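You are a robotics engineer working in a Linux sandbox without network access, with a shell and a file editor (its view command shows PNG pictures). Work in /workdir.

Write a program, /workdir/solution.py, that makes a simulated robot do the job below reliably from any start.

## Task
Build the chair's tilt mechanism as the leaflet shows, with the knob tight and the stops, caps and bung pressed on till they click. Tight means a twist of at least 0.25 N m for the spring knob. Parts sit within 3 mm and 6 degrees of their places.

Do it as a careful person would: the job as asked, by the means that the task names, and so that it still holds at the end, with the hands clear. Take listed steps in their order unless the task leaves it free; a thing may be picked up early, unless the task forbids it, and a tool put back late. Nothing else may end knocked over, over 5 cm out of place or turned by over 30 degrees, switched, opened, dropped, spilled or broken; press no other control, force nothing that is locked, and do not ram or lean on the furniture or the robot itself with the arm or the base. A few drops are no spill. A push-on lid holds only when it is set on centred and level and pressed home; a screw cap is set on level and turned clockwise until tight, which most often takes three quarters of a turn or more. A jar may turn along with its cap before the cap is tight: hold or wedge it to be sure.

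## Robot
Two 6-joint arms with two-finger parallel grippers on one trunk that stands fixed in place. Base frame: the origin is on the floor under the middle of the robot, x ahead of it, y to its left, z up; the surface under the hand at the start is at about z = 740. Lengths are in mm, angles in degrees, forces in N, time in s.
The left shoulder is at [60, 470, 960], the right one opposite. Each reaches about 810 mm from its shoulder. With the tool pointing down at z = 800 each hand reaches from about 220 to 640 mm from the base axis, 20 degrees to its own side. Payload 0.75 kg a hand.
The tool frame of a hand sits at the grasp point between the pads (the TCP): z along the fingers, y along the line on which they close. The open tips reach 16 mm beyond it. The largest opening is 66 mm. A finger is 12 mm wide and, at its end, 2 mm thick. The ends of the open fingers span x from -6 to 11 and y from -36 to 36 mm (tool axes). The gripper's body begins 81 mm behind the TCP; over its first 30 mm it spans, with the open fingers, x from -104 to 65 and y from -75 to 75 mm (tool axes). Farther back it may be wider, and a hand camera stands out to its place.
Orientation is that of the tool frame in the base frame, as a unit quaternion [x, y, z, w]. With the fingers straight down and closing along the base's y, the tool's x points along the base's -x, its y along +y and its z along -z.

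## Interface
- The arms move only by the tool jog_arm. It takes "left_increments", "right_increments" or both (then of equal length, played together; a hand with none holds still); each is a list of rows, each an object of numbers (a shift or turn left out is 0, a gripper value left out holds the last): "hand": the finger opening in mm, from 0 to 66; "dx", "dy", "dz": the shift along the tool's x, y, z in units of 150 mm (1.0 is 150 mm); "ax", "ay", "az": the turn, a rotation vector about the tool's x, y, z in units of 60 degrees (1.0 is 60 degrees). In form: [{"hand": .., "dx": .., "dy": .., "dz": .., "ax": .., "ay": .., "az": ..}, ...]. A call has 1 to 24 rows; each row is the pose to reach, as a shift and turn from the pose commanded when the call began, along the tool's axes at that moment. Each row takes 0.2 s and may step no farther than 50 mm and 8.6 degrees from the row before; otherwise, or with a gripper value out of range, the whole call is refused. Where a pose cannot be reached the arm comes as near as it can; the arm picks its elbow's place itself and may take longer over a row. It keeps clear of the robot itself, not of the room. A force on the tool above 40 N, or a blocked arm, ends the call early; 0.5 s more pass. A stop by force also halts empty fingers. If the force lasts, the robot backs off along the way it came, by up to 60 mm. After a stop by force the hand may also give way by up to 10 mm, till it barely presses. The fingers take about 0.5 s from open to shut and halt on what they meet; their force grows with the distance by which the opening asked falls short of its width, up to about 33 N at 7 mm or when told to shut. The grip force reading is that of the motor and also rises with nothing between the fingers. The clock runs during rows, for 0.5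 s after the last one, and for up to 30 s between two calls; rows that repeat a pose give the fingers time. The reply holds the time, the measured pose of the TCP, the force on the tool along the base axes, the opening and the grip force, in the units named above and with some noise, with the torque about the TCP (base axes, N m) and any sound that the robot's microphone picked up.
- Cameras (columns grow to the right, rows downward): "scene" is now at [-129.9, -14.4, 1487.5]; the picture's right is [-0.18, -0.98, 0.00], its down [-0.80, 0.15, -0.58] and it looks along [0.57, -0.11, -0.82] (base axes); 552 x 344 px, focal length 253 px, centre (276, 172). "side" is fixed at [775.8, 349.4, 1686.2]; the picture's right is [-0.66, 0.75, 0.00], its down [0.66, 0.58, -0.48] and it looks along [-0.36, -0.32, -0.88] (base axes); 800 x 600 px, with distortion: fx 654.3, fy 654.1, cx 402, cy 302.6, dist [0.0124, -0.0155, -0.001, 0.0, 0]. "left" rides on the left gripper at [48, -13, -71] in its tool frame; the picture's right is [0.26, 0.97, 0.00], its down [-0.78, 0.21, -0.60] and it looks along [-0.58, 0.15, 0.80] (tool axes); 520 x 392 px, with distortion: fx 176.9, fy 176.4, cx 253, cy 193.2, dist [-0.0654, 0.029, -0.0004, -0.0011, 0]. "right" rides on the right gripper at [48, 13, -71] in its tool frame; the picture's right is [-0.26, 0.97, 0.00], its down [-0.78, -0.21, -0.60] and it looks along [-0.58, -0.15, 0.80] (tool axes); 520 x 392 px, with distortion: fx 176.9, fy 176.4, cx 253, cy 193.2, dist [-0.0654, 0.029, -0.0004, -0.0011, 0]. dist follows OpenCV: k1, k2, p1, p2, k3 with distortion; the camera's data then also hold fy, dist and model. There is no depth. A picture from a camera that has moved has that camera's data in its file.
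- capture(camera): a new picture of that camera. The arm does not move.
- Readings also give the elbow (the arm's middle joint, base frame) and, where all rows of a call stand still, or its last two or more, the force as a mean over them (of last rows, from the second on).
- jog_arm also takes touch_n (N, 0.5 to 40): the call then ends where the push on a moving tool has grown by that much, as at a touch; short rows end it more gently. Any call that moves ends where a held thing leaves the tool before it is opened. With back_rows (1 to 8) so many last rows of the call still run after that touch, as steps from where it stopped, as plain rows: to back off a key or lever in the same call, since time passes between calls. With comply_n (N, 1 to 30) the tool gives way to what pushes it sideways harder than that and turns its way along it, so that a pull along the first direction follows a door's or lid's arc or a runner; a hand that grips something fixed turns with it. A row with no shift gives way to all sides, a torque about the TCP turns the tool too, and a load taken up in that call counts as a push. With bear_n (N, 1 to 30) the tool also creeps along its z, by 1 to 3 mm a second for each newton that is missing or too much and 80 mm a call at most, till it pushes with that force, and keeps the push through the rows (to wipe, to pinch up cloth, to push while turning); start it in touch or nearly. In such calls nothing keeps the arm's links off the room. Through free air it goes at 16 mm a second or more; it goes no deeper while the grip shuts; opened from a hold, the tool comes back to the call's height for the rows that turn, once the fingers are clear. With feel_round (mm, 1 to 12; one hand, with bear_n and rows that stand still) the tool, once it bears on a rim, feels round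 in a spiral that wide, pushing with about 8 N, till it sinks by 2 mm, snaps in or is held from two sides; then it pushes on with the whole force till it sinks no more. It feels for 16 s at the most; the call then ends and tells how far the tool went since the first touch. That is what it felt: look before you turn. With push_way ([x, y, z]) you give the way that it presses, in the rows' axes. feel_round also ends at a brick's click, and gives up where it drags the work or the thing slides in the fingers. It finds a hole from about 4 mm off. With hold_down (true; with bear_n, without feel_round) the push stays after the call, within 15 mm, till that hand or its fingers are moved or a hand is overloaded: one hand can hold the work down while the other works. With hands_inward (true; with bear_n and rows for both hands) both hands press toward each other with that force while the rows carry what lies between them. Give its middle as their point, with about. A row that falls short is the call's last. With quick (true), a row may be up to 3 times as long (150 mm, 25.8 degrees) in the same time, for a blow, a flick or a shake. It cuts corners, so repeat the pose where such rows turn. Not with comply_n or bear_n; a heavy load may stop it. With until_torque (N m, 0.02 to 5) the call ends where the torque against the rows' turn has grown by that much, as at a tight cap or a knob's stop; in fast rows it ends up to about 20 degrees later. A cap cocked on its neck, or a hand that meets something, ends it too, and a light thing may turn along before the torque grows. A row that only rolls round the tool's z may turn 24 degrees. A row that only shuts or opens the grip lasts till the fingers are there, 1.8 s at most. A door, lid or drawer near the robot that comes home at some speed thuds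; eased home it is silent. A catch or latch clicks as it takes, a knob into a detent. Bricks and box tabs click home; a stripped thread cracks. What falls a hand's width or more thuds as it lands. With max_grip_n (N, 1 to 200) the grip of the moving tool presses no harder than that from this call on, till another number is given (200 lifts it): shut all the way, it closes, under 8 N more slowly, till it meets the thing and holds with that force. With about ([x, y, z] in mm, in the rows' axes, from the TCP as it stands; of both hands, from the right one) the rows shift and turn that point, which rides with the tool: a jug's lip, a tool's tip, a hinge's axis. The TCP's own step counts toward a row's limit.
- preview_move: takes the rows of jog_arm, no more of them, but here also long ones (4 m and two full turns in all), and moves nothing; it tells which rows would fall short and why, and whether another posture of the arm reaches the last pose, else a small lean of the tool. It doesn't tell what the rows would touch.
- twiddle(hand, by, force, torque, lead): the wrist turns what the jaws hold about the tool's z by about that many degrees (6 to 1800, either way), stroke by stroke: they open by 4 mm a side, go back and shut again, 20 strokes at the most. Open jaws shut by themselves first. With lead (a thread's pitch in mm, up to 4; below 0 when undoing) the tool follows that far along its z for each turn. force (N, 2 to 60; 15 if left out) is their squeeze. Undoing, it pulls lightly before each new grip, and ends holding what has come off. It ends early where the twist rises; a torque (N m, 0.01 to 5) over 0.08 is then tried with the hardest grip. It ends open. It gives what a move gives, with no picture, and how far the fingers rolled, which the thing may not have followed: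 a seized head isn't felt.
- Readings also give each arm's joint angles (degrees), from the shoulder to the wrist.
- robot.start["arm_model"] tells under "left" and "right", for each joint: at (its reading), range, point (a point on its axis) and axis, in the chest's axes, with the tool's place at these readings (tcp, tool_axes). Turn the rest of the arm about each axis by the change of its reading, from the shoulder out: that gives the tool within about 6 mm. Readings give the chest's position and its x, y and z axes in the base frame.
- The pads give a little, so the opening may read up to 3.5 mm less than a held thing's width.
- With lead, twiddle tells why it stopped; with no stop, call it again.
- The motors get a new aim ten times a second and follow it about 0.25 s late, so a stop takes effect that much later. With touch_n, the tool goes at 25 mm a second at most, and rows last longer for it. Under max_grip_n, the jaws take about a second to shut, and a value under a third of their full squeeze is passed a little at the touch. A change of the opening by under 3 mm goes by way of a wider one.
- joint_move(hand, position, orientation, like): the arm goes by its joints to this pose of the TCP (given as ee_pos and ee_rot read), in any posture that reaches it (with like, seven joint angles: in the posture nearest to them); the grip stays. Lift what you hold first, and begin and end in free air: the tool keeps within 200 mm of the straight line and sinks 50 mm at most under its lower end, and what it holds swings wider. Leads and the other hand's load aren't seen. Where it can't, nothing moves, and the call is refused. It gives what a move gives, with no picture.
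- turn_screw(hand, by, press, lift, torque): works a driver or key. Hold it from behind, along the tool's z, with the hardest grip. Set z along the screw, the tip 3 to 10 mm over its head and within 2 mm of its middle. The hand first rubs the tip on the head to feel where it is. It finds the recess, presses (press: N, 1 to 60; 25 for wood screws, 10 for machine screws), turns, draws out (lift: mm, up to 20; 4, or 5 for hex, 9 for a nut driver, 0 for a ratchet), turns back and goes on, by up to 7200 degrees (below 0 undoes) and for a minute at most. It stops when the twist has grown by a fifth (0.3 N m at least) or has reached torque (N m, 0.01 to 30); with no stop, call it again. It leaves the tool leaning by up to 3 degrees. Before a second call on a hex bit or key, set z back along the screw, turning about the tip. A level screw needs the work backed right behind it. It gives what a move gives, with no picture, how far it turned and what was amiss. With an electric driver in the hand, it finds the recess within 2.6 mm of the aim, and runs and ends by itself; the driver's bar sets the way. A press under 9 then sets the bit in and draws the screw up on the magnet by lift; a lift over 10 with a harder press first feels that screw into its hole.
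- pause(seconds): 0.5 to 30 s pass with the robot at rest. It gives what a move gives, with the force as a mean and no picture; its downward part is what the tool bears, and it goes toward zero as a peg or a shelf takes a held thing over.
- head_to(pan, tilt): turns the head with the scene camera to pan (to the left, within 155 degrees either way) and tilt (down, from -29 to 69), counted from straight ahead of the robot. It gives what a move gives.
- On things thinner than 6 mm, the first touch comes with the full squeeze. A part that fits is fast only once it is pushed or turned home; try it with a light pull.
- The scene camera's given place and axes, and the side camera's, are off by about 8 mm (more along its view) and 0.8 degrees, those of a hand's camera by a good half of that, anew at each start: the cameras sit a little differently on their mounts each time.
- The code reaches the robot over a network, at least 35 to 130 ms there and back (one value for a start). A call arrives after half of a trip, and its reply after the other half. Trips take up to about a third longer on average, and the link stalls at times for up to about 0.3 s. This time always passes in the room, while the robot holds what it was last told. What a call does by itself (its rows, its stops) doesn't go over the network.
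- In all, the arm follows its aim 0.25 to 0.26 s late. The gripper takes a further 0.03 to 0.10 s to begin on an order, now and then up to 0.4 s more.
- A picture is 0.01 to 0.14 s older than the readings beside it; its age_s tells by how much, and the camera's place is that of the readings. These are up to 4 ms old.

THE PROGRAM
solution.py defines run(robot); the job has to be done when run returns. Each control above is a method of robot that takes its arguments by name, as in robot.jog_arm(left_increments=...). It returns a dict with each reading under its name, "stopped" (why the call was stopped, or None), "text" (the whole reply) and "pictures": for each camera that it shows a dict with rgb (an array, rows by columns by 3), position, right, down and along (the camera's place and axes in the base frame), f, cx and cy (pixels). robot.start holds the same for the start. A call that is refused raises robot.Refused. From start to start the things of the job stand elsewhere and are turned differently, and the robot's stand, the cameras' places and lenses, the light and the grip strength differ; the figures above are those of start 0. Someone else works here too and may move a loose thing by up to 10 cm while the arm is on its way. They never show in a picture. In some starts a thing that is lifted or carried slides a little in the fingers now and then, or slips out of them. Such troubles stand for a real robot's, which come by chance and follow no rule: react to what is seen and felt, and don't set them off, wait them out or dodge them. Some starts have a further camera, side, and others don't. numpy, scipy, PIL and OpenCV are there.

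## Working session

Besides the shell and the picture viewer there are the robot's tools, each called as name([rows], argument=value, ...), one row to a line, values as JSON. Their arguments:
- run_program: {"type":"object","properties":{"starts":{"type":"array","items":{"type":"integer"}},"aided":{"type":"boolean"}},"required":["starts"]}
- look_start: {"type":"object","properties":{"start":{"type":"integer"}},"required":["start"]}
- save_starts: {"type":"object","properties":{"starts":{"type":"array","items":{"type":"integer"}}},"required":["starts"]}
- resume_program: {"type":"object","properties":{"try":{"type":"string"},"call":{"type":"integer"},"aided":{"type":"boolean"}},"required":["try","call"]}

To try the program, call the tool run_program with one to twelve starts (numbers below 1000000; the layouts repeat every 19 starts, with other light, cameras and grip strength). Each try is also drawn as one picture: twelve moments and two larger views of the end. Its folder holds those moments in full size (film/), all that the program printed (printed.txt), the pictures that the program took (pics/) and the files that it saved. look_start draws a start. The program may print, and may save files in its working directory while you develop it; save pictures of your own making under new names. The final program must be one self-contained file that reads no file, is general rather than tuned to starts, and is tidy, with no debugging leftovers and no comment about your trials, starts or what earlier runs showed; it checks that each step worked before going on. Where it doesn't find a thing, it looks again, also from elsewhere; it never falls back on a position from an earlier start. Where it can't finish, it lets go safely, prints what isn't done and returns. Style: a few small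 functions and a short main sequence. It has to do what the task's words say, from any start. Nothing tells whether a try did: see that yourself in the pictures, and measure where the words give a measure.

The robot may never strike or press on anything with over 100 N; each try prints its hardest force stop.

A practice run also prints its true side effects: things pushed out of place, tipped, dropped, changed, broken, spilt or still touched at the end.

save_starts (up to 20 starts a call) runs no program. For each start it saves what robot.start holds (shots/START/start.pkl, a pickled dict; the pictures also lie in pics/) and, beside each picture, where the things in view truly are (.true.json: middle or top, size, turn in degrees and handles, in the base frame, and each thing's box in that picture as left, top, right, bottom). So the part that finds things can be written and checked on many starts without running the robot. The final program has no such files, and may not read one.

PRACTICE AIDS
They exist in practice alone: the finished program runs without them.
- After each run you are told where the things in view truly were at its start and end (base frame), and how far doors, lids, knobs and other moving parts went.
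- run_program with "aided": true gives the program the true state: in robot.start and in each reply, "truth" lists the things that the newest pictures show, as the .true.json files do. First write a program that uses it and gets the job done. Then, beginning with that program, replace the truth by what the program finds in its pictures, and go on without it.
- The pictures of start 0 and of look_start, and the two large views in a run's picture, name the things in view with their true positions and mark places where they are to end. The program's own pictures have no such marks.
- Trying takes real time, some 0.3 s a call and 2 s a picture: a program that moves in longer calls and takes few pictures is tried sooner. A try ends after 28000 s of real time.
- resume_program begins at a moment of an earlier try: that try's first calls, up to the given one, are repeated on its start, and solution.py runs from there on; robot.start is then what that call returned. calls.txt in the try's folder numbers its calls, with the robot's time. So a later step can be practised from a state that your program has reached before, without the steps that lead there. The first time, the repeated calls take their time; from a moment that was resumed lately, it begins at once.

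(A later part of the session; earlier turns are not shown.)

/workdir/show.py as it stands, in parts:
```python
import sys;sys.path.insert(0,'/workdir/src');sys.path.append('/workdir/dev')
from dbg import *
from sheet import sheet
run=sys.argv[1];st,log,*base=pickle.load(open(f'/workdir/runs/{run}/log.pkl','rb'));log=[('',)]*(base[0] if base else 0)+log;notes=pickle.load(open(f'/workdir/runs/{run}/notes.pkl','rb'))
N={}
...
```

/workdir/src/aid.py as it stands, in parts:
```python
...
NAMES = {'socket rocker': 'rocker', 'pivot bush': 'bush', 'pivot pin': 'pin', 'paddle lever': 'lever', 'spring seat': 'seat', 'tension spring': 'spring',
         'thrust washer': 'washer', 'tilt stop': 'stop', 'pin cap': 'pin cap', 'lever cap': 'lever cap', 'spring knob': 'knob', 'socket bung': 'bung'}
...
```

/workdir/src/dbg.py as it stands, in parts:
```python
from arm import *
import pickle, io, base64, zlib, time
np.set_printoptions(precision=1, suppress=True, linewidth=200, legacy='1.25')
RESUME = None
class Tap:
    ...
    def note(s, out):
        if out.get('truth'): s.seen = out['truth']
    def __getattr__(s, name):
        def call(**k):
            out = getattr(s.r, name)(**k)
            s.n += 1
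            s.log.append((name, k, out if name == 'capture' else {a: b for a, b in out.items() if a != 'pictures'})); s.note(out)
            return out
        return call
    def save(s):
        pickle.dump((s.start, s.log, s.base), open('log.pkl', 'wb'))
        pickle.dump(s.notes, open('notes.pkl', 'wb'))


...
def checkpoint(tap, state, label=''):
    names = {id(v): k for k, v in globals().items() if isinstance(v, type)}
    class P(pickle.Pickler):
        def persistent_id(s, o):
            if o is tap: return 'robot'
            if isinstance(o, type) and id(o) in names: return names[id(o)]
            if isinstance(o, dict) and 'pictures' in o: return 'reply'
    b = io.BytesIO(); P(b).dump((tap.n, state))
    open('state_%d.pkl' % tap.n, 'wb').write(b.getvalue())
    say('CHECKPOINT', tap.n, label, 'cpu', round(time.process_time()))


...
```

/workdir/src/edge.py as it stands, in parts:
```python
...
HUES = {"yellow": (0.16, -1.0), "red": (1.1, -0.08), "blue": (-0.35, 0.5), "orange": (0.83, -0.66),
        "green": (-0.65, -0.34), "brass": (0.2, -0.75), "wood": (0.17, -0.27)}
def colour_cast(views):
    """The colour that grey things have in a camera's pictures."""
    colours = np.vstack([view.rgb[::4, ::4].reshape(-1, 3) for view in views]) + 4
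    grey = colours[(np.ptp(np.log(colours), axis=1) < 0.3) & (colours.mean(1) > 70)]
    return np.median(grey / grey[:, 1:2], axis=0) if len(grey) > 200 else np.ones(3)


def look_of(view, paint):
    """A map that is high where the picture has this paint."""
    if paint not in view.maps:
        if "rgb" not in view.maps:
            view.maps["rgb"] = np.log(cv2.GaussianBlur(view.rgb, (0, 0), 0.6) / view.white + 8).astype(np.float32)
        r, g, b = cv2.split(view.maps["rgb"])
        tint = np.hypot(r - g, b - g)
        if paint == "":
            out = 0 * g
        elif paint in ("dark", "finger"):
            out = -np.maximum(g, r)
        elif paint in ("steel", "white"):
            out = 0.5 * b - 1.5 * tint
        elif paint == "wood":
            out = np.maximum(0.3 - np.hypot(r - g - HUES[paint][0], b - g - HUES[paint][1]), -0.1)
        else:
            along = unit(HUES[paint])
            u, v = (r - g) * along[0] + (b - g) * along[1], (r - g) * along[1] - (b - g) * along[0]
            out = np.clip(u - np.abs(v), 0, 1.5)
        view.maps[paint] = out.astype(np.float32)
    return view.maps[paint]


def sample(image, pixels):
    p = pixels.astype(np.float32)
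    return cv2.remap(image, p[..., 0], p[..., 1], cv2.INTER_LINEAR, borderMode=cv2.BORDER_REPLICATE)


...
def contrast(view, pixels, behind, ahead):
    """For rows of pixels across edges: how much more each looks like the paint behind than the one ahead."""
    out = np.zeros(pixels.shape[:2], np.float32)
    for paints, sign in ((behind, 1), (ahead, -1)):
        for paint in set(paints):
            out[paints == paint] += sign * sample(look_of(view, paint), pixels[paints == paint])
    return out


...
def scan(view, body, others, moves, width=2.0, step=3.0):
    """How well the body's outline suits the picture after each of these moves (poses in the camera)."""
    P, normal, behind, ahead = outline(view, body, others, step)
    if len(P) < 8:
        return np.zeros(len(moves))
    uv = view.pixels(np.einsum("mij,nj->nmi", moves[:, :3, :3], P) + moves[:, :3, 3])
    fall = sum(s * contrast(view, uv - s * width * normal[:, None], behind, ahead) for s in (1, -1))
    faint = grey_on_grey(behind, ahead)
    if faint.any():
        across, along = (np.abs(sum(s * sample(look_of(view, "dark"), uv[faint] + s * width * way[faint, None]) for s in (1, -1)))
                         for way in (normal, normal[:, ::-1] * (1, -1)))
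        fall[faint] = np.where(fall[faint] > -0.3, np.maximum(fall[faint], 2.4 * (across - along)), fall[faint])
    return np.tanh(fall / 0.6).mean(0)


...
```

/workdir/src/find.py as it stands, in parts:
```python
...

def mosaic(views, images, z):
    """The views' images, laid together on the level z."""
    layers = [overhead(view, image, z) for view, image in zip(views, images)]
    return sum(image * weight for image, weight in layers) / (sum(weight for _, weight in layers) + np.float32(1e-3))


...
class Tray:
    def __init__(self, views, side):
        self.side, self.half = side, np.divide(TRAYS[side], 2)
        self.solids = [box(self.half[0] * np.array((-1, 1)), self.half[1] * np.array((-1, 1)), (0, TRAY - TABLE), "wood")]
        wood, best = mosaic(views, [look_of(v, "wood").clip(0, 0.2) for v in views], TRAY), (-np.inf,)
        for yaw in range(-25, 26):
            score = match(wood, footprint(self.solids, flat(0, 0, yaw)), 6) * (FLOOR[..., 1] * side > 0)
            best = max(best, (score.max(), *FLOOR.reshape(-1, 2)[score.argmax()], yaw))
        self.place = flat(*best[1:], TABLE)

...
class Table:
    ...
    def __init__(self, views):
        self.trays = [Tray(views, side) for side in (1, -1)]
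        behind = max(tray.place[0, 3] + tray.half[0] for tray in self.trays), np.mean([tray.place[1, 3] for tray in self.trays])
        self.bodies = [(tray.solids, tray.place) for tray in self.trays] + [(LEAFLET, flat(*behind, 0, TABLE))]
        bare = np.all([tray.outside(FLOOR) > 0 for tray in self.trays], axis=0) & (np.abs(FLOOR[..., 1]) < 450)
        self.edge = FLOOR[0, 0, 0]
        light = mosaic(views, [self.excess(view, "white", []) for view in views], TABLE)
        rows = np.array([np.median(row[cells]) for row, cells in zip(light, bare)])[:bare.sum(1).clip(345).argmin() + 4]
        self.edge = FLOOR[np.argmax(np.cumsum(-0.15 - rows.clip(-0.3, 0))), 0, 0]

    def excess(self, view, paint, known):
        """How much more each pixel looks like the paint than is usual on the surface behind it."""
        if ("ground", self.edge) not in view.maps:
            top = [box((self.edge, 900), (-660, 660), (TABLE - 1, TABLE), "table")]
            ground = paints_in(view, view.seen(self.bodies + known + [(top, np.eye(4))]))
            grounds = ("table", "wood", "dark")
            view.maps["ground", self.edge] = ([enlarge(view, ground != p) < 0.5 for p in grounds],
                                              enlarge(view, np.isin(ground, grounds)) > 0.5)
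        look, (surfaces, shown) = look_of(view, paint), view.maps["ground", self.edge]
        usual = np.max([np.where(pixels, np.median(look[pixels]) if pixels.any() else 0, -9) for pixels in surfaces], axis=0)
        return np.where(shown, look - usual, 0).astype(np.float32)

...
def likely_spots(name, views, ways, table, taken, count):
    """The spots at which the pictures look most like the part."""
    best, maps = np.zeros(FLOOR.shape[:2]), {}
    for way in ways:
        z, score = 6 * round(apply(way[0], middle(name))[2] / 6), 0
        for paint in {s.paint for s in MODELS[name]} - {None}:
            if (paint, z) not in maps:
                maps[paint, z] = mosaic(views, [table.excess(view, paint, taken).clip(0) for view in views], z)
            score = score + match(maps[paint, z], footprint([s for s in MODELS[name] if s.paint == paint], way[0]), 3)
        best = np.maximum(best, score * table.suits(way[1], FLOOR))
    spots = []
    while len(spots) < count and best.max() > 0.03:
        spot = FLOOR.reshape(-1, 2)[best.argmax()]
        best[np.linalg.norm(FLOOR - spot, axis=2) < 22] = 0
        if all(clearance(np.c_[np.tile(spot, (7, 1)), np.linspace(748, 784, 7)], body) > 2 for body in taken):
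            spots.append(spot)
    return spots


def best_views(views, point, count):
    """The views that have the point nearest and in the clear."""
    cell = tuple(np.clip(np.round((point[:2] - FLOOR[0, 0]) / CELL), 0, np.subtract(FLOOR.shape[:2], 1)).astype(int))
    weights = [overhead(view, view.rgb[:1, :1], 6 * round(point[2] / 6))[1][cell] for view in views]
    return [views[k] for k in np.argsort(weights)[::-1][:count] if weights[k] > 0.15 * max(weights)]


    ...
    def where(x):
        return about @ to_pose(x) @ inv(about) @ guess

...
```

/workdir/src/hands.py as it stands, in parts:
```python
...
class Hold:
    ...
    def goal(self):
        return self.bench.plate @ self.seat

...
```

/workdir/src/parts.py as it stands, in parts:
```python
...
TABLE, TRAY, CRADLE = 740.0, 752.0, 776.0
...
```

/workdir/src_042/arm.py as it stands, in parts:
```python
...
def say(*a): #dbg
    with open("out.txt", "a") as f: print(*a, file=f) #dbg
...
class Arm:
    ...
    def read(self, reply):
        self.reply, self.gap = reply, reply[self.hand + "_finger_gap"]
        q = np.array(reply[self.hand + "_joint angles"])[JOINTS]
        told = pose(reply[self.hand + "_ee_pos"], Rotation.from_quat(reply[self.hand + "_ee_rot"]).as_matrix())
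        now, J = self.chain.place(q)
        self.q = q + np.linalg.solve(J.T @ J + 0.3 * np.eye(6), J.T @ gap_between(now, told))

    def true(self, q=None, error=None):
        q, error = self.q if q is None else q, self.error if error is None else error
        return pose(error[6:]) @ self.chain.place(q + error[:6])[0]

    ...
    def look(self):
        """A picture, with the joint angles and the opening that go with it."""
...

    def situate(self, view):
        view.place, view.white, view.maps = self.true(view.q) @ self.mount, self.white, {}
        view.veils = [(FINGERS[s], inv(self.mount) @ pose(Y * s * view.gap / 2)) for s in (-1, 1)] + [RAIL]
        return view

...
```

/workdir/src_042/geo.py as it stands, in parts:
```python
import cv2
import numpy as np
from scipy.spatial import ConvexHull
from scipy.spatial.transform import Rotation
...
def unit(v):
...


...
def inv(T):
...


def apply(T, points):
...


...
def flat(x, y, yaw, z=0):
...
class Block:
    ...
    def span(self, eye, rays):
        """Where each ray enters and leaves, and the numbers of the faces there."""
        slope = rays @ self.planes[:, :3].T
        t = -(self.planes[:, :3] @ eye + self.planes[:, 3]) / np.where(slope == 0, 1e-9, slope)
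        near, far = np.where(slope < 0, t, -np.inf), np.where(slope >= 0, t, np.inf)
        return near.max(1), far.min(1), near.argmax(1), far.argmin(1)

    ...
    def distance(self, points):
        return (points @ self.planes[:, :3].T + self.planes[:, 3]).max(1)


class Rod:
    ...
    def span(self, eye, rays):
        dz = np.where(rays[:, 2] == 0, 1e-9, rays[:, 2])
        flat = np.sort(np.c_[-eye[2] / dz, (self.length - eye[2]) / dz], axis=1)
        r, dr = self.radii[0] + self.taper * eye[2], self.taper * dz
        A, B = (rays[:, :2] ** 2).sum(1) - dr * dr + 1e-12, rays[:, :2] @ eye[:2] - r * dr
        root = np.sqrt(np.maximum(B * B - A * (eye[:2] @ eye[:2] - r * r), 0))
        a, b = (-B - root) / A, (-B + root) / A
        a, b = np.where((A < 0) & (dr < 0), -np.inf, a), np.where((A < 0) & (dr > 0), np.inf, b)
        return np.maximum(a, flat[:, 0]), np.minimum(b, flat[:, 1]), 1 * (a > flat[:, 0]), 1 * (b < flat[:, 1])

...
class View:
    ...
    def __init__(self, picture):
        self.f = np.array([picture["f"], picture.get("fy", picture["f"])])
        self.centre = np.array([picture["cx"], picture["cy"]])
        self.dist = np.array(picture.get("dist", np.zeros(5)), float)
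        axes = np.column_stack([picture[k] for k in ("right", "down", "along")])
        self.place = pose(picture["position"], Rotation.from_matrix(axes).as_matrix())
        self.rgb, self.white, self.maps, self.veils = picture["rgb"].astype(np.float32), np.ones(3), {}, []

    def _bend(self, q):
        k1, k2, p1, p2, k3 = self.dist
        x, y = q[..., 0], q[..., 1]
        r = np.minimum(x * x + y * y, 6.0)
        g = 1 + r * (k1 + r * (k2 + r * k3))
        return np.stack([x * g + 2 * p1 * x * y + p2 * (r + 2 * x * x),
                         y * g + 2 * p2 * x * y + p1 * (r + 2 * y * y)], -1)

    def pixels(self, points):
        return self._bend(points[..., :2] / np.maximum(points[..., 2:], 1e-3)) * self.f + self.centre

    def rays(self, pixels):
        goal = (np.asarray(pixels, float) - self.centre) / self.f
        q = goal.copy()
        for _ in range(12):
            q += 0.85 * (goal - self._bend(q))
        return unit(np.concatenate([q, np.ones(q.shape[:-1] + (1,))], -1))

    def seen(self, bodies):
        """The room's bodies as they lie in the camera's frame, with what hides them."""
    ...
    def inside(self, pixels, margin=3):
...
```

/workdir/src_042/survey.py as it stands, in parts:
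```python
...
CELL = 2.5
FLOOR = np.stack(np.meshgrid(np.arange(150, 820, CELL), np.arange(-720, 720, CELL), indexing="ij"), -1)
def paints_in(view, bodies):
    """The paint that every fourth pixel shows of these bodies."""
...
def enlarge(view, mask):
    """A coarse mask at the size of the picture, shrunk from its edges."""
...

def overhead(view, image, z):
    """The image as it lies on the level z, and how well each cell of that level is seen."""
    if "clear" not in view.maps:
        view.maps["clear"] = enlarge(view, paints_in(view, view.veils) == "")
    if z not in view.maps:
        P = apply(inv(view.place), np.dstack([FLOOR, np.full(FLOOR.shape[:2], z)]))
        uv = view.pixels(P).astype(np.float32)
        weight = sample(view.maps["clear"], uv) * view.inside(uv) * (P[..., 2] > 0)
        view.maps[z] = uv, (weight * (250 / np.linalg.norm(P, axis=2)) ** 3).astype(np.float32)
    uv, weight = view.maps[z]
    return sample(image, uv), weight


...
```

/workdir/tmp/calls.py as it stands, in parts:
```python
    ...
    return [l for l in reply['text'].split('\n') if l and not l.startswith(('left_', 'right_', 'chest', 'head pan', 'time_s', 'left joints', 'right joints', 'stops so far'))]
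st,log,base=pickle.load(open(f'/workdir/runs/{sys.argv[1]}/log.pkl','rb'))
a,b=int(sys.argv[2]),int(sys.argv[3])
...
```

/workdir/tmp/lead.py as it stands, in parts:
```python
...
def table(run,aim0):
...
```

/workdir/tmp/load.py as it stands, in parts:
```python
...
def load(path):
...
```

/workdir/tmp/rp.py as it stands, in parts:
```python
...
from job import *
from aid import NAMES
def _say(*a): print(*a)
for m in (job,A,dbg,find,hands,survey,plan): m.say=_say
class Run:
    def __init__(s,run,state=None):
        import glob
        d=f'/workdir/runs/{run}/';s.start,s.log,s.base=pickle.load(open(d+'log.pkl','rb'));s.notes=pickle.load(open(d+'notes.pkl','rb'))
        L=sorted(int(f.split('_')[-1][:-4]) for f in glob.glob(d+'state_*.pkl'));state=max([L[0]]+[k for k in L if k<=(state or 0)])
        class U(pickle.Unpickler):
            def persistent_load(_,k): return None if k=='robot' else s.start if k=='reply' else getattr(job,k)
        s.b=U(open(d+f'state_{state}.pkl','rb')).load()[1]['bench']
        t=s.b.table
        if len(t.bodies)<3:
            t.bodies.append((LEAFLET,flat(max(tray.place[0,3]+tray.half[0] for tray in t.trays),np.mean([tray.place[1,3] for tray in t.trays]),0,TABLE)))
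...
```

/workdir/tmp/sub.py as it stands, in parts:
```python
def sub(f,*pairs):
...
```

```bash
cd /workdir/tmp; python - <<'E'
from sub import sub
sub('geo.py','''        slope = rays @ self.planes[:, :3].T
        t = -(self.planes[:, :3] @ eye + self.planes[:, 3]) / np.where(slope == 0, 1e-9, slope)
        near, far = np.where(slope < 0, t, -np.inf), np.where(slope >= 0, t, np.inf)
        return near.max(1), far.min(1), near.argmax(1), far.argmin(1)''','''        slope = self.planes[:, :3] @ rays.T
        t = -(self.planes[:, :3] @ eye + self.planes[:, 3])[:, None] / np.where(slope == 0, 1e-9, slope)
        near, far = np.where(slope < 0, t, -np.inf), np.where(slope >= 0, t, np.inf)
        return near.max(0), far.min(0), near.argmax(0), far.argmin(0)''',
'''        return (points @ self.planes[:, :3].T + self.planes[:, 3]).max(1)''','''        return (self.planes[:, :3] @ points.T + self.planes[:, 3:]).max(0)''',
'''        flat = np.sort(np.c_[-eye[2] / dz, (self.length - eye[2]) / dz], axis=1)
''','''        ends = -eye[2] / dz, (self.length - eye[2]) / dz
        first, last = np.minimum(*ends), np.maximum(*ends)
''',
'''(rays[:, :2] ** 2).sum(1) - dr * dr''','''rays[:, 0] ** 2 + rays[:, 1] ** 2 - dr * dr''',
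'''np.maximum(a, flat[:, 0]), np.minimum(b, flat[:, 1]), 1 * (a > flat[:, 0]), 1 * (b < flat[:, 1])''','''np.maximum(a, first), np.minimum(b, last), 1 * (a > first), 1 * (b < last)''',
'''picture["rgb"].astype(np.float32), np.ones(3), {}, []''','''picture["rgb"].astype(np.uint8), np.ones(3), {}, []''',
'''    def _bend(self, q):
        k1, k2, p1, p2, k3 = self.dist
        x, y = q[..., 0], q[..., 1]
''','''    def bend(self, x, y):
        k1, k2, p1, p2, k3 = self.dist.tolist()
''',
'''        return np.stack([x * g + 2 * p1 * x * y + p2 * (r + 2 * x * x),
                         y * g + 2 * p2 * x * y + p1 * (r + 2 * y * y)], -1)''','''        g += 2 * (p2 * x + p1 * y)
        return x * g + p2 * r, y * g + p1 * r''',
'''        return self._bend(points[..., :2] / np.maximum(points[..., 2:], 1e-3)) * self.f + self.centre''','''        depth = np.maximum(points[..., 2], 1e-3)
        bent = self.bend(points[..., 0] / depth, points[..., 1] / depth)
        return np.stack([b * float(f) + float(c) for b, f, c in zip(bent, self.f, self.centre)], -1)''',
'''        goal = (np.asarray(pixels, float) - self.centre) / self.f
        q = goal.copy()
        for _ in range(12):
            q += 0.85 * (goal - self._bend(q))
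        return unit(np.concatenate([q, np.ones(q.shape[:-1] + (1,))], -1))''','''        goal = np.ascontiguousarray(((pixels - self.centre) / self.f).T)
        q = goal.copy()
        for _ in range(12):
            q += 0.85 * (goal - self.bend(*q))
        return unit(np.stack([*q, np.ones(q.shape[1:])]).T)''',
'import cv2\n','import cv2\nfrom functools import lru_cache\n')
sub('edge.py','''.reshape(-1, 3) for view in views]) + 4''','''.reshape(-1, 3) for view in views]) + 4.0''',
'''def look_of(view, paint):
    """A map that is high where the picture has this paint."""
    if paint not in view.maps:
        if "rgb" not in view.maps:
            view.maps["rgb"] = np.log(cv2.GaussianBlur(view.rgb, (0, 0), 0.6) / view.white + 8).astype(np.float32)
        r, g, b = cv2.split(view.maps["rgb"])
        tint = np.hypot(r - g, b - g)
        if paint == "":
            out = 0 * g
        elif paint in ("dark", "finger"):
            out = -np.maximum(g, r)
        elif paint in ("steel", "white"):
            out = 0.5 * b - 1.5 * tint
        elif paint == "wood":
            out = np.maximum(0.3 - np.hypot(r - g - HUES[paint][0], b - g - HUES[paint][1]), -0.1)
        else:
            along = unit(HUES[paint])
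            u, v = (r - g) * along[0] + (b - g) * along[1], (r - g) * along[1] - (b - g) * along[0]
            out = np.clip(u - np.abs(v), 0, 1.5)
        view.maps[paint] = out.astype(np.float32)
    return view.maps[paint]
''','''@lru_cache(maxsize=32)
def look_of(view, paint):
    """A map that is high where the picture has this paint."""
    smooth = cv2.split(cv2.GaussianBlur(view.rgb.astype(np.float32), (0, 0), 0.6))
    r, g, b = (np.log(colour / float(white) + 8) for colour, white in zip(smooth, view.white))
    if paint in ("dark", "finger"):
        return -np.maximum(g, r)
    if paint in ("steel", "white"):
        return 0.5 * b - 1.5 * cv2.magnitude(r - g, b - g)
    if paint == "wood":
        return np.maximum(0.3 - cv2.magnitude(r - g - HUES[paint][0], b - g - HUES[paint][1]), -0.1)
    c, s = unit(HUES[paint]).tolist()
    return np.clip((r - g) * c + (b - g) * s - np.abs((r - g) * s - (b - g) * c), 0, 1.5)
''',
'''    return cv2.remap(image, p[..., 0], p[..., 1], cv2.INTER_LINEAR, borderMode=cv2.BORDER_REPLICATE)''','''    return cv2.remap(image, p, None, cv2.INTER_LINEAR, borderMode=cv2.BORDER_REPLICATE).astype(np.float32, copy=False)''',
'''    p = pixels.astype(np.float32)
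''','''    p = np.ascontiguousarray(pixels, np.float32)
''',
'''        for paint in set(paints):''','''        for paint in set(paints) - {""}:''',
'''    uv = view.pixels(np.einsum("mij,nj->nmi", moves[:, :3, :3], P) + moves[:, :3, 3])
    fall =''','''    moved = np.c_[P, np.ones(len(P))].astype(np.float32) @ moves[:, :3].transpose(1, 2, 0).astype(np.float32)
    uv, normal = view.pixels(moved.transpose(1, 2, 0)), normal.astype(np.float32)
    fall =''')
sub('arm.py','''        view.place, view.white, view.maps = self.true(view.q) @ self.mount, self.white, {}
''','''        look_of.cache_clear()
        view.place, view.white, view.maps = self.true(view.q) @ self.mount, self.white, {}
''')
sub('survey.py','''def overhead(view, image, z):
    """The image as it lies on the level z, and how well each cell of that level is seen."""
    if "clear" not in view.maps:
        view.maps["clear"] = enlarge(view, paints_in(view, view.veils) == "")
    if z not in view.maps:
        P = apply(inv(view.place), np.dstack([FLOOR, np.full(FLOOR.shape[:2], z)]))
        uv = view.pixels(P).astype(np.float32)
        weight = sample(view.maps["clear"], uv) * view.inside(uv) * (P[..., 2] > 0)
        view.maps[z] = uv, (weight * (250 / np.linalg.norm(P, axis=2)) ** 3).astype(np.float32)
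    uv, weight = view.maps[z]
    return sample(image, uv), weight
''','''def how_well_seen(view, points):
    """The pixels of a grid of points in the room, and weights that tell how well the picture shows them."""
    if "clear" not in view.maps:
        view.maps["clear"] = enlarge(view, paints_in(view, view.veils) == "") > 0.5
    P = apply(inv(view.place), points).astype(np.float32)
    uv = view.pixels(P)
    weight = sample(view.maps["clear"].astype(np.float32), uv) * view.inside(uv, 8) * (P[..., 2] > 0)
    return uv, weight * (250 / np.linalg.norm(P, axis=2)) ** 3


def overhead(view, image, z):
    """The image as it lies on the level z, and how well each cell of that level is seen."""
    coarse = FLOOR[::4, ::4] + 1.5 * CELL
    uv, weight = how_well_seen(view, np.dstack([coarse, np.full(coarse.shape[:2], z)]))
    uv, weight = (cv2.resize(a, FLOOR.shape[1::-1]) for a in (uv, cv2.erode(weight, np.ones((2, 2)))))
    return sample(image, uv), weight
''')
sub('find.py','''    layers = [overhead(view, image, z) for view, image in zip(views, images)]
    return sum(image * weight for image, weight in layers) / (sum(weight for _, weight in layers) + np.float32(1e-3))''','''    total, weights = 0, 1e-3
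    for view in views:
        image, weight = overhead(view, image_of(view), z)
        total, weights = total + image * weight, weights + weight
    return total / weights''','def mosaic(views, images, z):','def mosaic(views, image_of, z):',
'''mosaic(views, [look_of(v, "wood").clip(0, 0.2) for v in views], TRAY)''','''mosaic(views, lambda view: look_of(view, "wood").clip(0, 0.2), TRAY)''',
'''mosaic(views, [self.excess(view, "white", []) for view in views], TABLE)''','''mosaic(views, lambda view: self.excess(view, "white", []), TABLE)''',
'''mosaic(views, [table.excess(view, paint, taken).clip(0) for view in views], z)''','''mosaic(views, lambda view: table.excess(view, paint, taken).clip(0), z)''',
'''    cell = tuple(np.clip(np.round((point[:2] - FLOOR[0, 0]) / CELL), 0, np.subtract(FLOOR.shape[:2], 1)).astype(int))
    weights = [overhead(view, view.rgb[:1, :1], 6 * round(point[2] / 6))[1][cell] for view in views]
''','''    weights = [how_well_seen(view, point[None, None])[1].item() for view in views]
''',
'''        usual = np.max([np.where(pixels, np.median(look[pixels]) if pixels.any() else 0, -9) for pixels in surfaces], axis=0)
        return np.where(shown, look - usual, 0).astype(np.float32)''','''        usual = np.full_like(look, -9)
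        for pixels in surfaces:
            some = look[::4, ::4][pixels[::4, ::4]]
            np.maximum(usual, np.median(some) if len(some) else 0, out=usual, where=pixels)
        return (look - usual) * shown''')
sub('dbg.py','''            s.log.append((name, k, out if name == 'capture' else {a: b for a, b in out.items() if a != 'pictures'})); s.note(out)
''','''            with open('log.stream', 'ab') as f: pickle.dump((name, k, out if name == 'capture' else {a: b for a, b in out.items() if a != 'pictures'}), f)
            s.note(out)
''','''        pickle.dump((s.start, s.log, s.base), open('log.pkl', 'wb'))
''','''        pickle.dump((s.start, s.base), open('start.pkl', 'wb'))
''','''    say('CHECKPOINT', tap.n, label, 'cpu', round(time.process_time()))''','''    tap.save()
    say('CHECKPOINT', tap.n, label, 'cpu', round(time.process_time()), 'mb', resource.getrusage(0).ru_maxrss // 1024, time.strftime('%H:%M'))''',
'import pickle, io, base64, zlib, time','import pickle, io, base64, zlib, time, resource')
E
cat > /workdir/dev/loadlog.py <<'E'
import pickle,os
def loadlog(run):
    d=f'/workdir/runs/{run}/'
    if os.path.exists(d+'log.pkl'):
        r=pickle.load(open(d+'log.pkl','rb'));return (*r,0)[:3]
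    start,base=pickle.load(open(d+'start.pkl','rb'));log=[]
    with open(d+'log.stream','rb') as f:
        while True:
            try: log.append(pickle.load(f))
            except EOFError: break
    return start,log,base
E
cd /workdir; python - <<'E'
import re
s=open('tmp/rp.py').read().replace("pickle.load(open(d+'log.pkl','rb'))","loadlog(run)").replace("from aid import NAMES","from aid import NAMES\nfrom loadlog import loadlog");open('tmp/rp.py','w').write(s)
s=open('show.py').read().replace("pickle.load(open(f'/workdir/runs/{run}/log.pkl','rb'))","loadlog(run)").replace("from sheet import sheet","from sheet import sheet\nfrom loadlog import loadlog");open('show.py','w').write(s)
s=open('tmp/calls.py').read().replace("pickle.load(open(f'/workdir/runs/{sys.argv[1]}/log.pkl','rb'))","loadlog(sys.argv[1])").replace("np.set_print","sys.path.append('/workdir/dev')\nfrom loadlog import loadlog\nnp.set_print");open('tmp/calls.py','w').write(s)
E
cd tmp; python prof.py 043_start56 | cut -c1-130 | grep -v nix
```

```text
215 MB before
29.271980271 265 MB
Thu Dec 24 05:47:50 2026    /tmp/prof

         11424784 function calls (11416187 primitive calls) in 26.846 seconds

   Ordered by: cumulative time
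   List reduced from 556 to 32 due to restriction <32>

   ncalls  tottime  percall  cumtime  percall filename:lineno(function)
        1    0.000    0.000   26.888   26.888 {built-in method builtins.exec}
        1    0.000    0.000   26.888   26.888 <string>:1(<module>)
        1    0.000    0.000   26.887   26.887 /workdir/src/job.py:11(survey)
       12    0.001    0.000   14.153    1.179 /workdir/src/find.py:170(detect)
        1    0.001    0.001   11.119   11.119 /workdir/src/survey.py:109(calibrate)
      121    0.176    0.001   11.116    0.092 /workdir/src/edge.py:96(fit)
     2084    0.473    0.000   10.067    0.005 /workdir/src/edge.py:34(outline)
       35    0.005    0.000    8.279    0.237 /workdir/src/find.py:156(identify)
       56    0.136    0.002    7.482    0.134 /workdir/src/survey.py:50(plate_in)
       12    0.107    0.009    5.874    0.489 /workdir/src/find.py:108(likely_spots)
       63    0.002    0.000    5.522    0.088 /workdir/src/find.py:143(adjust)
     2163    1.563    0.001    4.920    0.002 /workdir/src/geo.py:151(cast)
      716    0.071    0.000    3.812    0.005 /workdir/src/edge.py:131(scan)
       28    0.124    0.004    3.767    0.135 /workdir/src/find.py:9(mosaic)
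     9860    0.568    0.000    2.727    0.000 /workdir/src/geo.py:123(edges)
      224    0.019    0.000    2.618    0.012 /workdir/src/find.py:133(likeness)
   305621    2.186    0.000    2.186    0.000 {method 'reduce' of 'numpy.ufunc' objects}
      676    0.436    0.001    2.041    0.003 /workdir/src/find.py:63(excess)
    38512    0.375    0.000    1.890    0.000 /workdir/src/geo.py:65(dots)
      291    1.880    0.006    1.880    0.006 {filter2D}
   106837    0.073    0.000    1.839    0.000 /workdir/src/geo.py:44(flat)
      650    0.004    0.000    1.745    0.003 /workdir/src/find.py:115(<lambda>)
     9389    0.125    0.000    1.713    0.000 /workdir/src/edge.py:115(misses)
      246    0.015    0.000    1.683    0.007 /workdir/src/find.py:18(match)
        2    0.000    0.000    1.607    0.804 /workdir/src/survey.py:67(fit_errors)
     8817    0.767    0.000    1.593    0.000 /workdir/src/geo.py:87(span)
      488    0.054    0.000    1.568    0.003 /workdir/src/survey.py:69(misses)


rocker [ 0.  0. -0.] lever [0.  0.1 0. ] pin [-0.1  0.  -0.2] seat [0. 0. 0.] washer [ 0. -0.  0.] bush [-0.  0. -0.] bush [ 0. -0
```

```bash
cd /workdir/tmp; (OMP_NUM_THREADS=1 python sv.py $(ls ../runs | grep -E "^041|^042|043_start(41|56)") > sv.txt 2>&1 &) ; python o.py 043_start56 0 99 0 | cut -c1-170
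```

```text
===== 0 stop #60
inspect knob right (0, -5, 75 [304 -301.6 761.9] 0.73 ([303.5, -302.8, 746.2, -11.4, -5.1, 0], 0
laying 0 right [490 -400 752] 0.4
take knob right 0.4 [302 -299.5 762.3] [1.4 -3.2 30.1 -83.5 -128.5 -22.4]
inspect spring right (0, -20, 75 [528.5 -208.1 762] 0.66 ([527.6, -206.9, 740.8, 0.4, -0.1, 0], 0
laying 0 right [520 -325 752] 0.1
take spring right 0.1 [527.6 -207 762.8] [-0.9 -3.2 36 142.8 109.6 0]
inspect stop left (0, -20, 75 [368.8 29.8 744.9] 0.81 ([369.7, 28.6, 740.4, 0.7, -0.8, 0], 0.25
laying 0 left [445 170 752] 4.4
take stop left 4.4 [369.7 28.5 746.4] [-2.3 -2.3 19.5 166.3 68.9 0]
drag right [38.2, -10.0, 13.0, -90.0, 10.0] [-153 -85.7 0] 12.1
spin right 111 90 90.72
drag right [-38.2, -10.0, 13.0, -90.0, 0.0] [-12.2 4.9 0] 8.5
inspect stop left (0, -20, 75 [416.8 109.3 759.6] 0.89 ([416.1, 107.8, 752.3, -1.2, -1.5, 0], 0.26
plans stop [('right', 13.1, ('left', 8.2]
take stop left 8.2 [416 107.9 758.3] [7 0 17.7 0 -160 0]
inhand [-0.8 -1.2 1.3] 1 2
    L
inhand [-0.3 -0.5 1.1] 2 1
    Luuuu
inhand [-0.6 -1.3 0.7] 1 1
seen [-0.1 0.3 0.7] [] #213
TRUE stop [0.7 0.9 0] yaw 163.0 tilt 0 plate [371.0, -122.0] -93.0
===== 1 stop #217
inspect stop left (0, -20, 75 [444.4 168.3 758.4] 0.9 ([445 , 167.6, 752.7, 0.7, -0.7, 0], 0.26
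plans stop [None, ('left', 11.1]
take stop left 11.1 [445 167.5 758.7] [4.6 8.1 15.5 74 -128.2 23.3]
inhand [-0.4 -1.3 0.6] 1 2
    L
inhand [0 -1 -0.3] 0 1
    Luuuuu
inhand [1.1 -1.1 -0.2] 0 0
seen [-0.7 -0.6 -0.2] [] #250
TRUE stop [-0.3 0.9 0] yaw -79.0 tilt 0 plate [371.0, -123.0] -93.0
===== 2 stop #254
inspect stop left (0, -20, 75 [666.9 220 748.9] 0.82 ([668.3, 218.4, 739.7, 0.6, -0.6, 0], 0.26
plans stop [None, None]
laying 0 left [385 50 740] 10.1
plans stop [('right', 7.9, None]
take stop left 18.0 [668.2 218.3 745.7] [-6.1 6.1 16.3 151.2 -62.6 40.5]
inspect stop left (0, -20, 75 [386.5 51.3 747] 0.81 ([385.9, 50.1, 741.2, 0.5, 0 , 0], 0.27
plans stop [('right', 7.0, None]
take stop right 7.0 [385.9 50.1 747.2] [-5.3 -3.1 18.3 -168.8 -45.2 -22.2]
inhand [0.1 -0.7 1.7] 1 1
    L
inhand [0.5 -1 1.5] 1 0
    Luuuuu
inhand [1 -0.3 1.8] 1 1
seen [-0.7 0.2 1.8] [] #320
TRUE stop [0.3 -0.2 0] yaw 36.0 tilt 0 plate [371.0, -122.0] -93.0
===== 3 rocker #324
plans rocker [None, ('left', 1.0]
take rocker left 1.0 [561.9 215.9 786.3] [-5.9 -107 45.9 175.7 0 39]
inhand [0.4 -1.3 2.3] 2 2
    L
inhand [0.3 -1.4 2.4] 1 1
    Luuuuuuuuuuuuuuuuuuuuuu
inhand [0.6 -0.8 2] 0 1
seen [1.3 0.4 2.3] [] #373
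TRUE rocker [0.6 1 0] yaw 0.0 tilt 0 plate [371.0, -123.0] -93.0
===== 4 bush #377
plans bush [('right', 6.2]
brace left 6.9 (-62, 18, 4 270 30
take bush right 6.2 [368.5 -349.4 778.3] [7.9 0 30.6 -159.7 0 83.1]
inhand [0.3 -0.2 2.3] 89 90
    L
inhand [0.6 -0.3 2.5] 90 90
    LuuuuLuuuuLuuuuuuuLuuuuLuuuuuuuLuuuuuuuuuuuuu
inhand [0.7 -0.5 1.8] 90 89
seen [1.8 0.2 1.2] [] #445
TRUE bush [0.5 0.2 0] yaw -157.0 tilt 94 plate [371.0, -123.0] -93.0
===== 5 bush #449
plans bush [('left', 5.5]
brace right 2.0 (62, 40, 4 0 0
take bush left 5.5 [392.5 194 776.5] [7.9 0 30.6 -159.7 0 83.1]
inhand [0.6 -0.7 0.1] 89 89
    L
inhand [0.8 -0.3 0.4] 90 90
    LuuuuuLuuuuuuuuuuu
inhand [1.3 -1 -0.5] 90 89
seen [-0.6 -0.3 0.2] [] #496
TRUE bush [-1.5 0.7 0] yaw 85.0 tilt 90 plate [371.0, -123.0] -93.0
===== 6 pin #496
plans pin [('right', 2.9]
    u
take pin right 2.9 [301.3 -429.3 772.4] [7.1 0 89 159.7 0 -83.1]
inhand [-0.6 0.6 0.8] 90 89
    L
inhand [-0.1 0.1 0] 89 90
    Luuuuuuuuuuuu
inhand [-0.9 0.3 0.6] 90 89
inhand [-0.7 1 0.5] 89 89
    uuuuuuuuuuuuuuuu
inhand [-1.5 1 1.3] 89 90
seen [1.6 -1.6 0.5] [] #559
TRUE pin [2 0.1 0] yaw -21.0 tilt 89 plate [372.0, -124.0] -93.0
===== 7 pin cap #559
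plans pin cap [('left', 2.4]
    u
take pin cap left 2.4 [392.5 277.9 777.7] [8.8 0 23.2 -159.7 0 83.1]
inhand [0.3 0 -0.3] 90 89
    L
inhand [0.7 0.5 -1.2] 90 89
    Luuuuuuu
inhand [2.1 0.1 0] 90 89
seen [-0.1 0.7 0.4] [] #589
TRUE pin cap [-2.4 -0.4 1] yaw 57.0 tilt 89 plate [372.0, -124.0] -93.0
===== 8 lever #593
plans lever [('left', 3.3]
brace right 5.6 (62, -88, 4 90 15
take lever left 3.3 [318.5 214.3 780] [7.9 0 63.4 155.9 0 -90]
inhand [0.7 0.8 0] 90 89
    L
inhand [0.5 0.4 4.4] 87 90
    Luuuuuuuuuuuuu
SLID? [-9 -0.1 -9 0 -20 0] [0]
inhand [0.8 0.5 5.4] 88 90
inhand [0.8 0.6 1.8] 88 91
    uuuuuuuuuu
inhand [0.6 -1 0.1] 89 88
seen [-3.9 0 -0.3] [] #653
TRUE lever [-0.3 0 -1] yaw 6.0 tilt 89 plate [372.0, -124.0] -93.0
===== 9 lever cap #653
plans lever cap [('right', 4.7]
    u
take lever cap right 4.7 [379.3 -435.5 774.9] [9.6 0 23.7 -159.7 0 83.1]
TROUBLE the lever cap was not gripped well #675
===== 9 lever cap #675
inspect lever cap right (0, -5, 75 [378.9 -432.5 772.1] 0.68 ([378.1, -424.8, 776.9, 74.5, -65.6, 74.6], 0.05
plans lever cap [('right', 4.7]
    uuu
take lever cap right 4.7 [379.2 -433.7 777] [9.6 0 23.7 159.7 0 -83.1]
TROUBLE the lever cap was not gripped well #714
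===== 9 lever cap #714
inspect lever cap right (0, -5, 75 [378.3 -432.9 772.9] 0.69 ([377.2, -424.8, 777.2, 74.6, -65.5, 74.7], 0.04
plans lever cap [('right', 4.6]
    uuu
take lever cap right 4.6 [378.4 -433.7 777.2] [9.6 0 23.7 -159.7 0 83.1]
inhand [-0.2 -1.1 -3.4] 89 89
    L
inhand [-1.1 -0.2 -3.9] 90 90
    Luuuuuuuuuu
inhand [-0.5 -1.4 -3.6] 89 89
seen [-3.7 0 1.6] [] #768
TRUE lever cap [2.2 0.4 0] yaw -61.0 tilt 89 plate [373.0, -128.0] -92.0
===== 10 seat #772
plans seat [('right', 5.6, None]
take seat right 5.6 [443.2 -337.6 770] [0 3.3 17.5 127.3 -127.3 0]
inhand [1 -0.9 2] 2 1
    L
inhand [0.4 -1.7 2.3] 1 1
    Luuuuuuuuuuuuu
inhand [-0.4 0.3 1.2] 0 1
seen [0.6 -0.4 2.2] [] #810
TRUE seat [0.4 -1 1] yaw -135.0 tilt 0 plate [373.0, -128.0] -92.0
===== 11 spring #814
inspect spring right (0, -20, 75 [519.7 -324.3 772.2] 0.73 ([518.5, -325.7, 752.8, 0.8, -0.1, 0], 0
plans spring [('right', 0.6, None]
take spring right 0.6 [518.4 -326 774.8] [0 4.7 34.9 119.3 -119.3 15.7]
inhand [0.6 0.2 -0.6] 1 1
    L
inhand [0.3 0.2 -0.9] 1 1
    Luuuuuuu
inhand [0.5 1.1 -1.5] 0 1
seen [0 0.1 -1] [] #848
TRUE spring [-0.6 -1 0.5] yaw 31.0 tilt 0 plate [373.0, -128.0] -92.0
===== 12 washer #852
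plans washer [('right', 2.9, None]
take washer right 2.9 [460.6 -478.1 768.7] [-3.2 -5.6 14.2 -148.4 -85.7 -19.5]
SLID? [-1.4 0 1.6 0 4.1 0] [0.3]
inhand [-0.2 0.2 2.3] 2 1
    L
inhand [0.9 -0.3 2.3] 2 1
    Luuuuuuuu
inhand [0.4 -0.1 1.7] 1 0
seen [-0.1 -0.2 2.7] [] #882
TRUE washer [-0.6 0 1] yaw -120.0 tilt 0 plate [373.0, -128.0] -92.0
===== 13 knob #886
inspect knob right (0, -20, 75 [491 -400.3 768.2] 0.89 ([490.5, -400.7, 750.5, -0.1, -0.3, 0], 0
plans knob [('right', 0.4, None]
take knob right 0.4 [490.4 -400.7 767] [0 0 31 68.9 166.3 0]
TROUBLE the right arm was stopped: stopped in row 6 (right hand: the held thing left the tool; the commanded pose is now the measured one #901
===== 13 knob #901
recover knob 0.0 [490.4 -401 786.2]
inspect knob right (0, -20, 75 [490.3 -401 768.5] 0.89 ([490.4, -398.7, 750.3, -0.5, -0.3, 0], 0
plans knob [('right', 0.4, None]
take knob right 0.4 [490.3 -398.5 766.8] [0 0 31 155.9 -90 0]
inhand [0.3 -0.5 -1.5] 1 1
    L
inhand [0.5 -0.4 -1.2] 1 0
    Luu
rolled [-0.9 -0.8 6.9] [] #930
pulled [-1 -0.7 7.2] [] #931
TRUE knob [-0.6 0 1] yaw 85.0 tilt 0 plate [373.0, -128.0] -92.0
===== 14 bung #932
stroke 299 True 47.6 84.4 0.11
stroke 299 True 47.8 83.4 0.13
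stroke 299 True 47.6 82.3 0.14
stroke 299 True 47.8 81.3 0.12
stroke 300 True 47.8 80.3 0.13
stroke 299 True 48.1 79.2 0.18
stroke 182 False 47.1 78.6 -0.65
stroke 8 False 47.3 78.6 -0.85
TRUE knob [-0.6 0 -0.1] yaw -63.0 tilt 0 plate [372.0, -130.0] -92.0
===== 14 bung #1006
inspect bung right (0, -5, 75 [458 -596.7 752.7] 0.73 ([457 , -588.5, 738.9, -1 , -1.4, 0], 0
plans bung [('right', 4.3, None]
take bung right 4.3 [456.7 -588.3 751.4] [5.3 -3.1 30.3 -42.8 -159.8 -5.6]
inhand [0.5 0.2 -0.8] 3 3
    L
inhand [0.2 0.1 -0.6] 2 0
    Luuuuuuuuuuuuuuuuuu
inhand [0 -0.5 -0.5] 2 1
seen [1.8 -0.7 1] [] #1051
TRUE bung [0.1 0 2.5] yaw -63.0 tilt 0 plate [372.0, -130.0] -92.0
```

```bash
cd /workdir/tmp; python o.py 043_start41 0 99 0 | cut -c1-170
```

```text
===== 0 stop #60
inspect knob right (0, -20, 75 [437.1 -147.5 761.3] 0.76 ([436.2, -152.5, 744.7, -10.7, -1.6, 0], 0
laying 0 right [507.5 -280 752] 0.3
take knob right 0.3 [435.7 -149.5 761] [0.4 -2.4 30.6 -106.6 -124.3 -18.8]
drag right [38.2, -10.0, 13.0, -90.0, -10.0] [-80.8 -88.6 0] 11.0
spin right -39 270 29.59
inspect stop left (0, -20, 75 [475.3 177.3 746.3] 0.68 ([473.3, 178.1, 740.6, 0.6, -0.3, 0], 0.24
plans stop [None, ('left', 6.3]
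take stop left 6.3 [473.3 178.1 746.6] [2.1 3.7 19.2 87.8 -152.1 3.8]
inhand [1 1.1 0.5] 2 1
    L
inhand [0.9 0 0.6] 1 0
    Luuuuu
inhand [0.9 0.1 0.3] 1 0
seen [-0.1 0 0.3] [] #147
TRUE stop [-0.8 -0.1 0] yaw 179.0 tilt 0 plate [361.0, -63.0] -87.0
===== 1 stop #151
inspect stop left (0, -20, 75 [520.1 196.2 746.7] 0.73 ([518.2, 197.6, 740.5, 0.5, -0.5, 0], 0.22
plans stop [None, ('left', 6.8]
take stop left 6.8 [518.2 197.6 746.5] [4.4 4.4 18.3 63.5 -153.3 8.4]
inhand [0.8 -0.4 -1] 1 2
    L
inhand [0.2 0.5 -1.3] 1 0
    Luuuu
inhand [-0.9 -0.1 -0.1] 0 1
seen [0.2 0.7 -0.1] ['heard: pop'] #188
TRUE stop [-0.7 -0.1 0] yaw 62.0 tilt 0 plate [361.0, -63.0] -87.0
===== 2 stop #192
inspect stop left (0, -5, 75 [427.2 347.9 754] 0.84 ([426.1, 346.5, 752.5, 0.2, 0.1, 0], 0.29
plans stop [None, ('left', 15.6]
take stop left 15.6 [426.1 346.5 758.5] [4.6 8.1 15.5 74 -128.2 23.3]
inhand [0.1 0 0.8] 1 2
    L
inhand [0.3 -0.1 1.1] 1 0
    Luuuuuuuuuuuu
inhand [0.2 0.2 1.1] 0 0
seen [-0.2 0.2 2.1] ['heard: pop'] #233
TRUE stop [-0.3 -0.5 1] yaw 36.0 tilt 0 plate [361.0, -63.0] -87.0
===== 3 rocker #237
plans rocker [None, ('left', 0.6]
take rocker left 0.6 [545.8 388.5 785.1] [-5 -107 46.9 178.5 0 23.5]
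inhand [1.2 -0.8 2.1] 2 3
    L
inhand [0.8 -0.8 2.2] 1 0
    Luuuuuuuuuuuuuuuuuuuu
inhand [0.5 -0.3 0.5] 1 1
seen [0.8 1 3.9] [] #284
TRUE rocker [-0.6 1 0] yaw 1.0 tilt 0 plate [361.0, -63.0] -87.0
===== 4 bush #288
plans bush [('right', 5.6]
brace left 2.9 (-62, 18, 4 240 0
take bush right 5.6 [395.6 -211.4 778.2] [7.9 0 30.6 -159.7 0 83.1]
inhand [0.1 1.1 1.4] 91 90
    L
inhand [0.8 -0.1 2] 91 90
    LuuuuLuuuuuuLuuuuuuuLuuuuuLuuuuuuuLuuuuuuuLuuuuuuuuuuuu
inhand [0.7 0.3 1.4] 90 90
seen [1.4 -0.1 1.1] [] #379
TRUE bush [1.4 -0.3 0] yaw 176.0 tilt 94 plate [361.0, -63.0] -87.0
===== 5 bush #383
plans bush [('left', 6.0]
brace right 2.1 (62, 40, 4 150 0
take bush left 6.0 [377.9 357.8 777.7] [9.5 0 29.1 151.8 0 -96.7]
inhand [0.6 -0.5 0.3] 89 89
    L
inhand [0.3 -1.3 -0.1] 90 90
    Luuuuuuuuuuuu
inhand [-0.3 0.3 -1] 90 89
seen [-1.2 0.5 0.8] [] #426
TRUE bush [-0.5 0.2 0] yaw 82.0 tilt 90 plate [361.0, -63.0] -87.0
===== 6 pin #426
plans pin [('right', 2.3]
    u
take pin right 2.3 [322.1 -280.8 778] [7.1 0 89 159.7 0 -83.1]
inhand [-1.1 1 -0.2] 90 89
    L
inhand [-0.5 2.2 -0.2] 89 90
    Luuuuuuuuuuuuuu
inhand [-1.5 0.2 0.6] 89 90
inhand [-0.6 -0.1 -0.4] 89 89
    uuuuuuuuu
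inhand [-0.9 1 -3.1] 85 91
seen [-2.2 0.5 36.1] [] #482
TROUBLE the pin does not go home #482
===== 6 pin #482
recover pin 18.4 [349.9 -33.3 768]
inspect pin right (0, -20, 125 [523.9 -9.5 753.3] 0.58 ([521.3, 60.9, 752.4, 71.7, -68.8, 70.6], 0
plans pin [('right', 8.1]
    uuu
take pin right 8.1 [524.1 -7.5 751.4] [7.1 0 89 159.7 0 -83.1]
inhand [-2.2 0 -0.2] 88 90
    L
inhand [-1 1.1 0.1] 89 90
    Luuuuuuuuuuuuuuuuuuuuu
inhand [-0.2 -0.8 0.6] 90 89
TROUBLE the pin sticks #557
===== 6 pin #557
recover pin 9.0 [350.1 -61.6 769]
inspect pin right (0, -20, 125 [539.7 -67.4 751.4] 0.6 ([539.3, 3.2, 753.1, 71.2, -69.2, 70], 0
plans pin [('right', 6.0]
    uuuuuu
take pin right 6.0 [541.1 -65.2 752] [7.1 0 89 159.7 0 -83.1]
inhand [-1.2 -1.5 0.5] 88 91
    L
inhand [-0.5 0 0.7] 89 90
    Luuuuuuuuuuuuuuu
inhand [-1.7 0 -1.2] 88 90
TROUBLE the pin sticks #636
```

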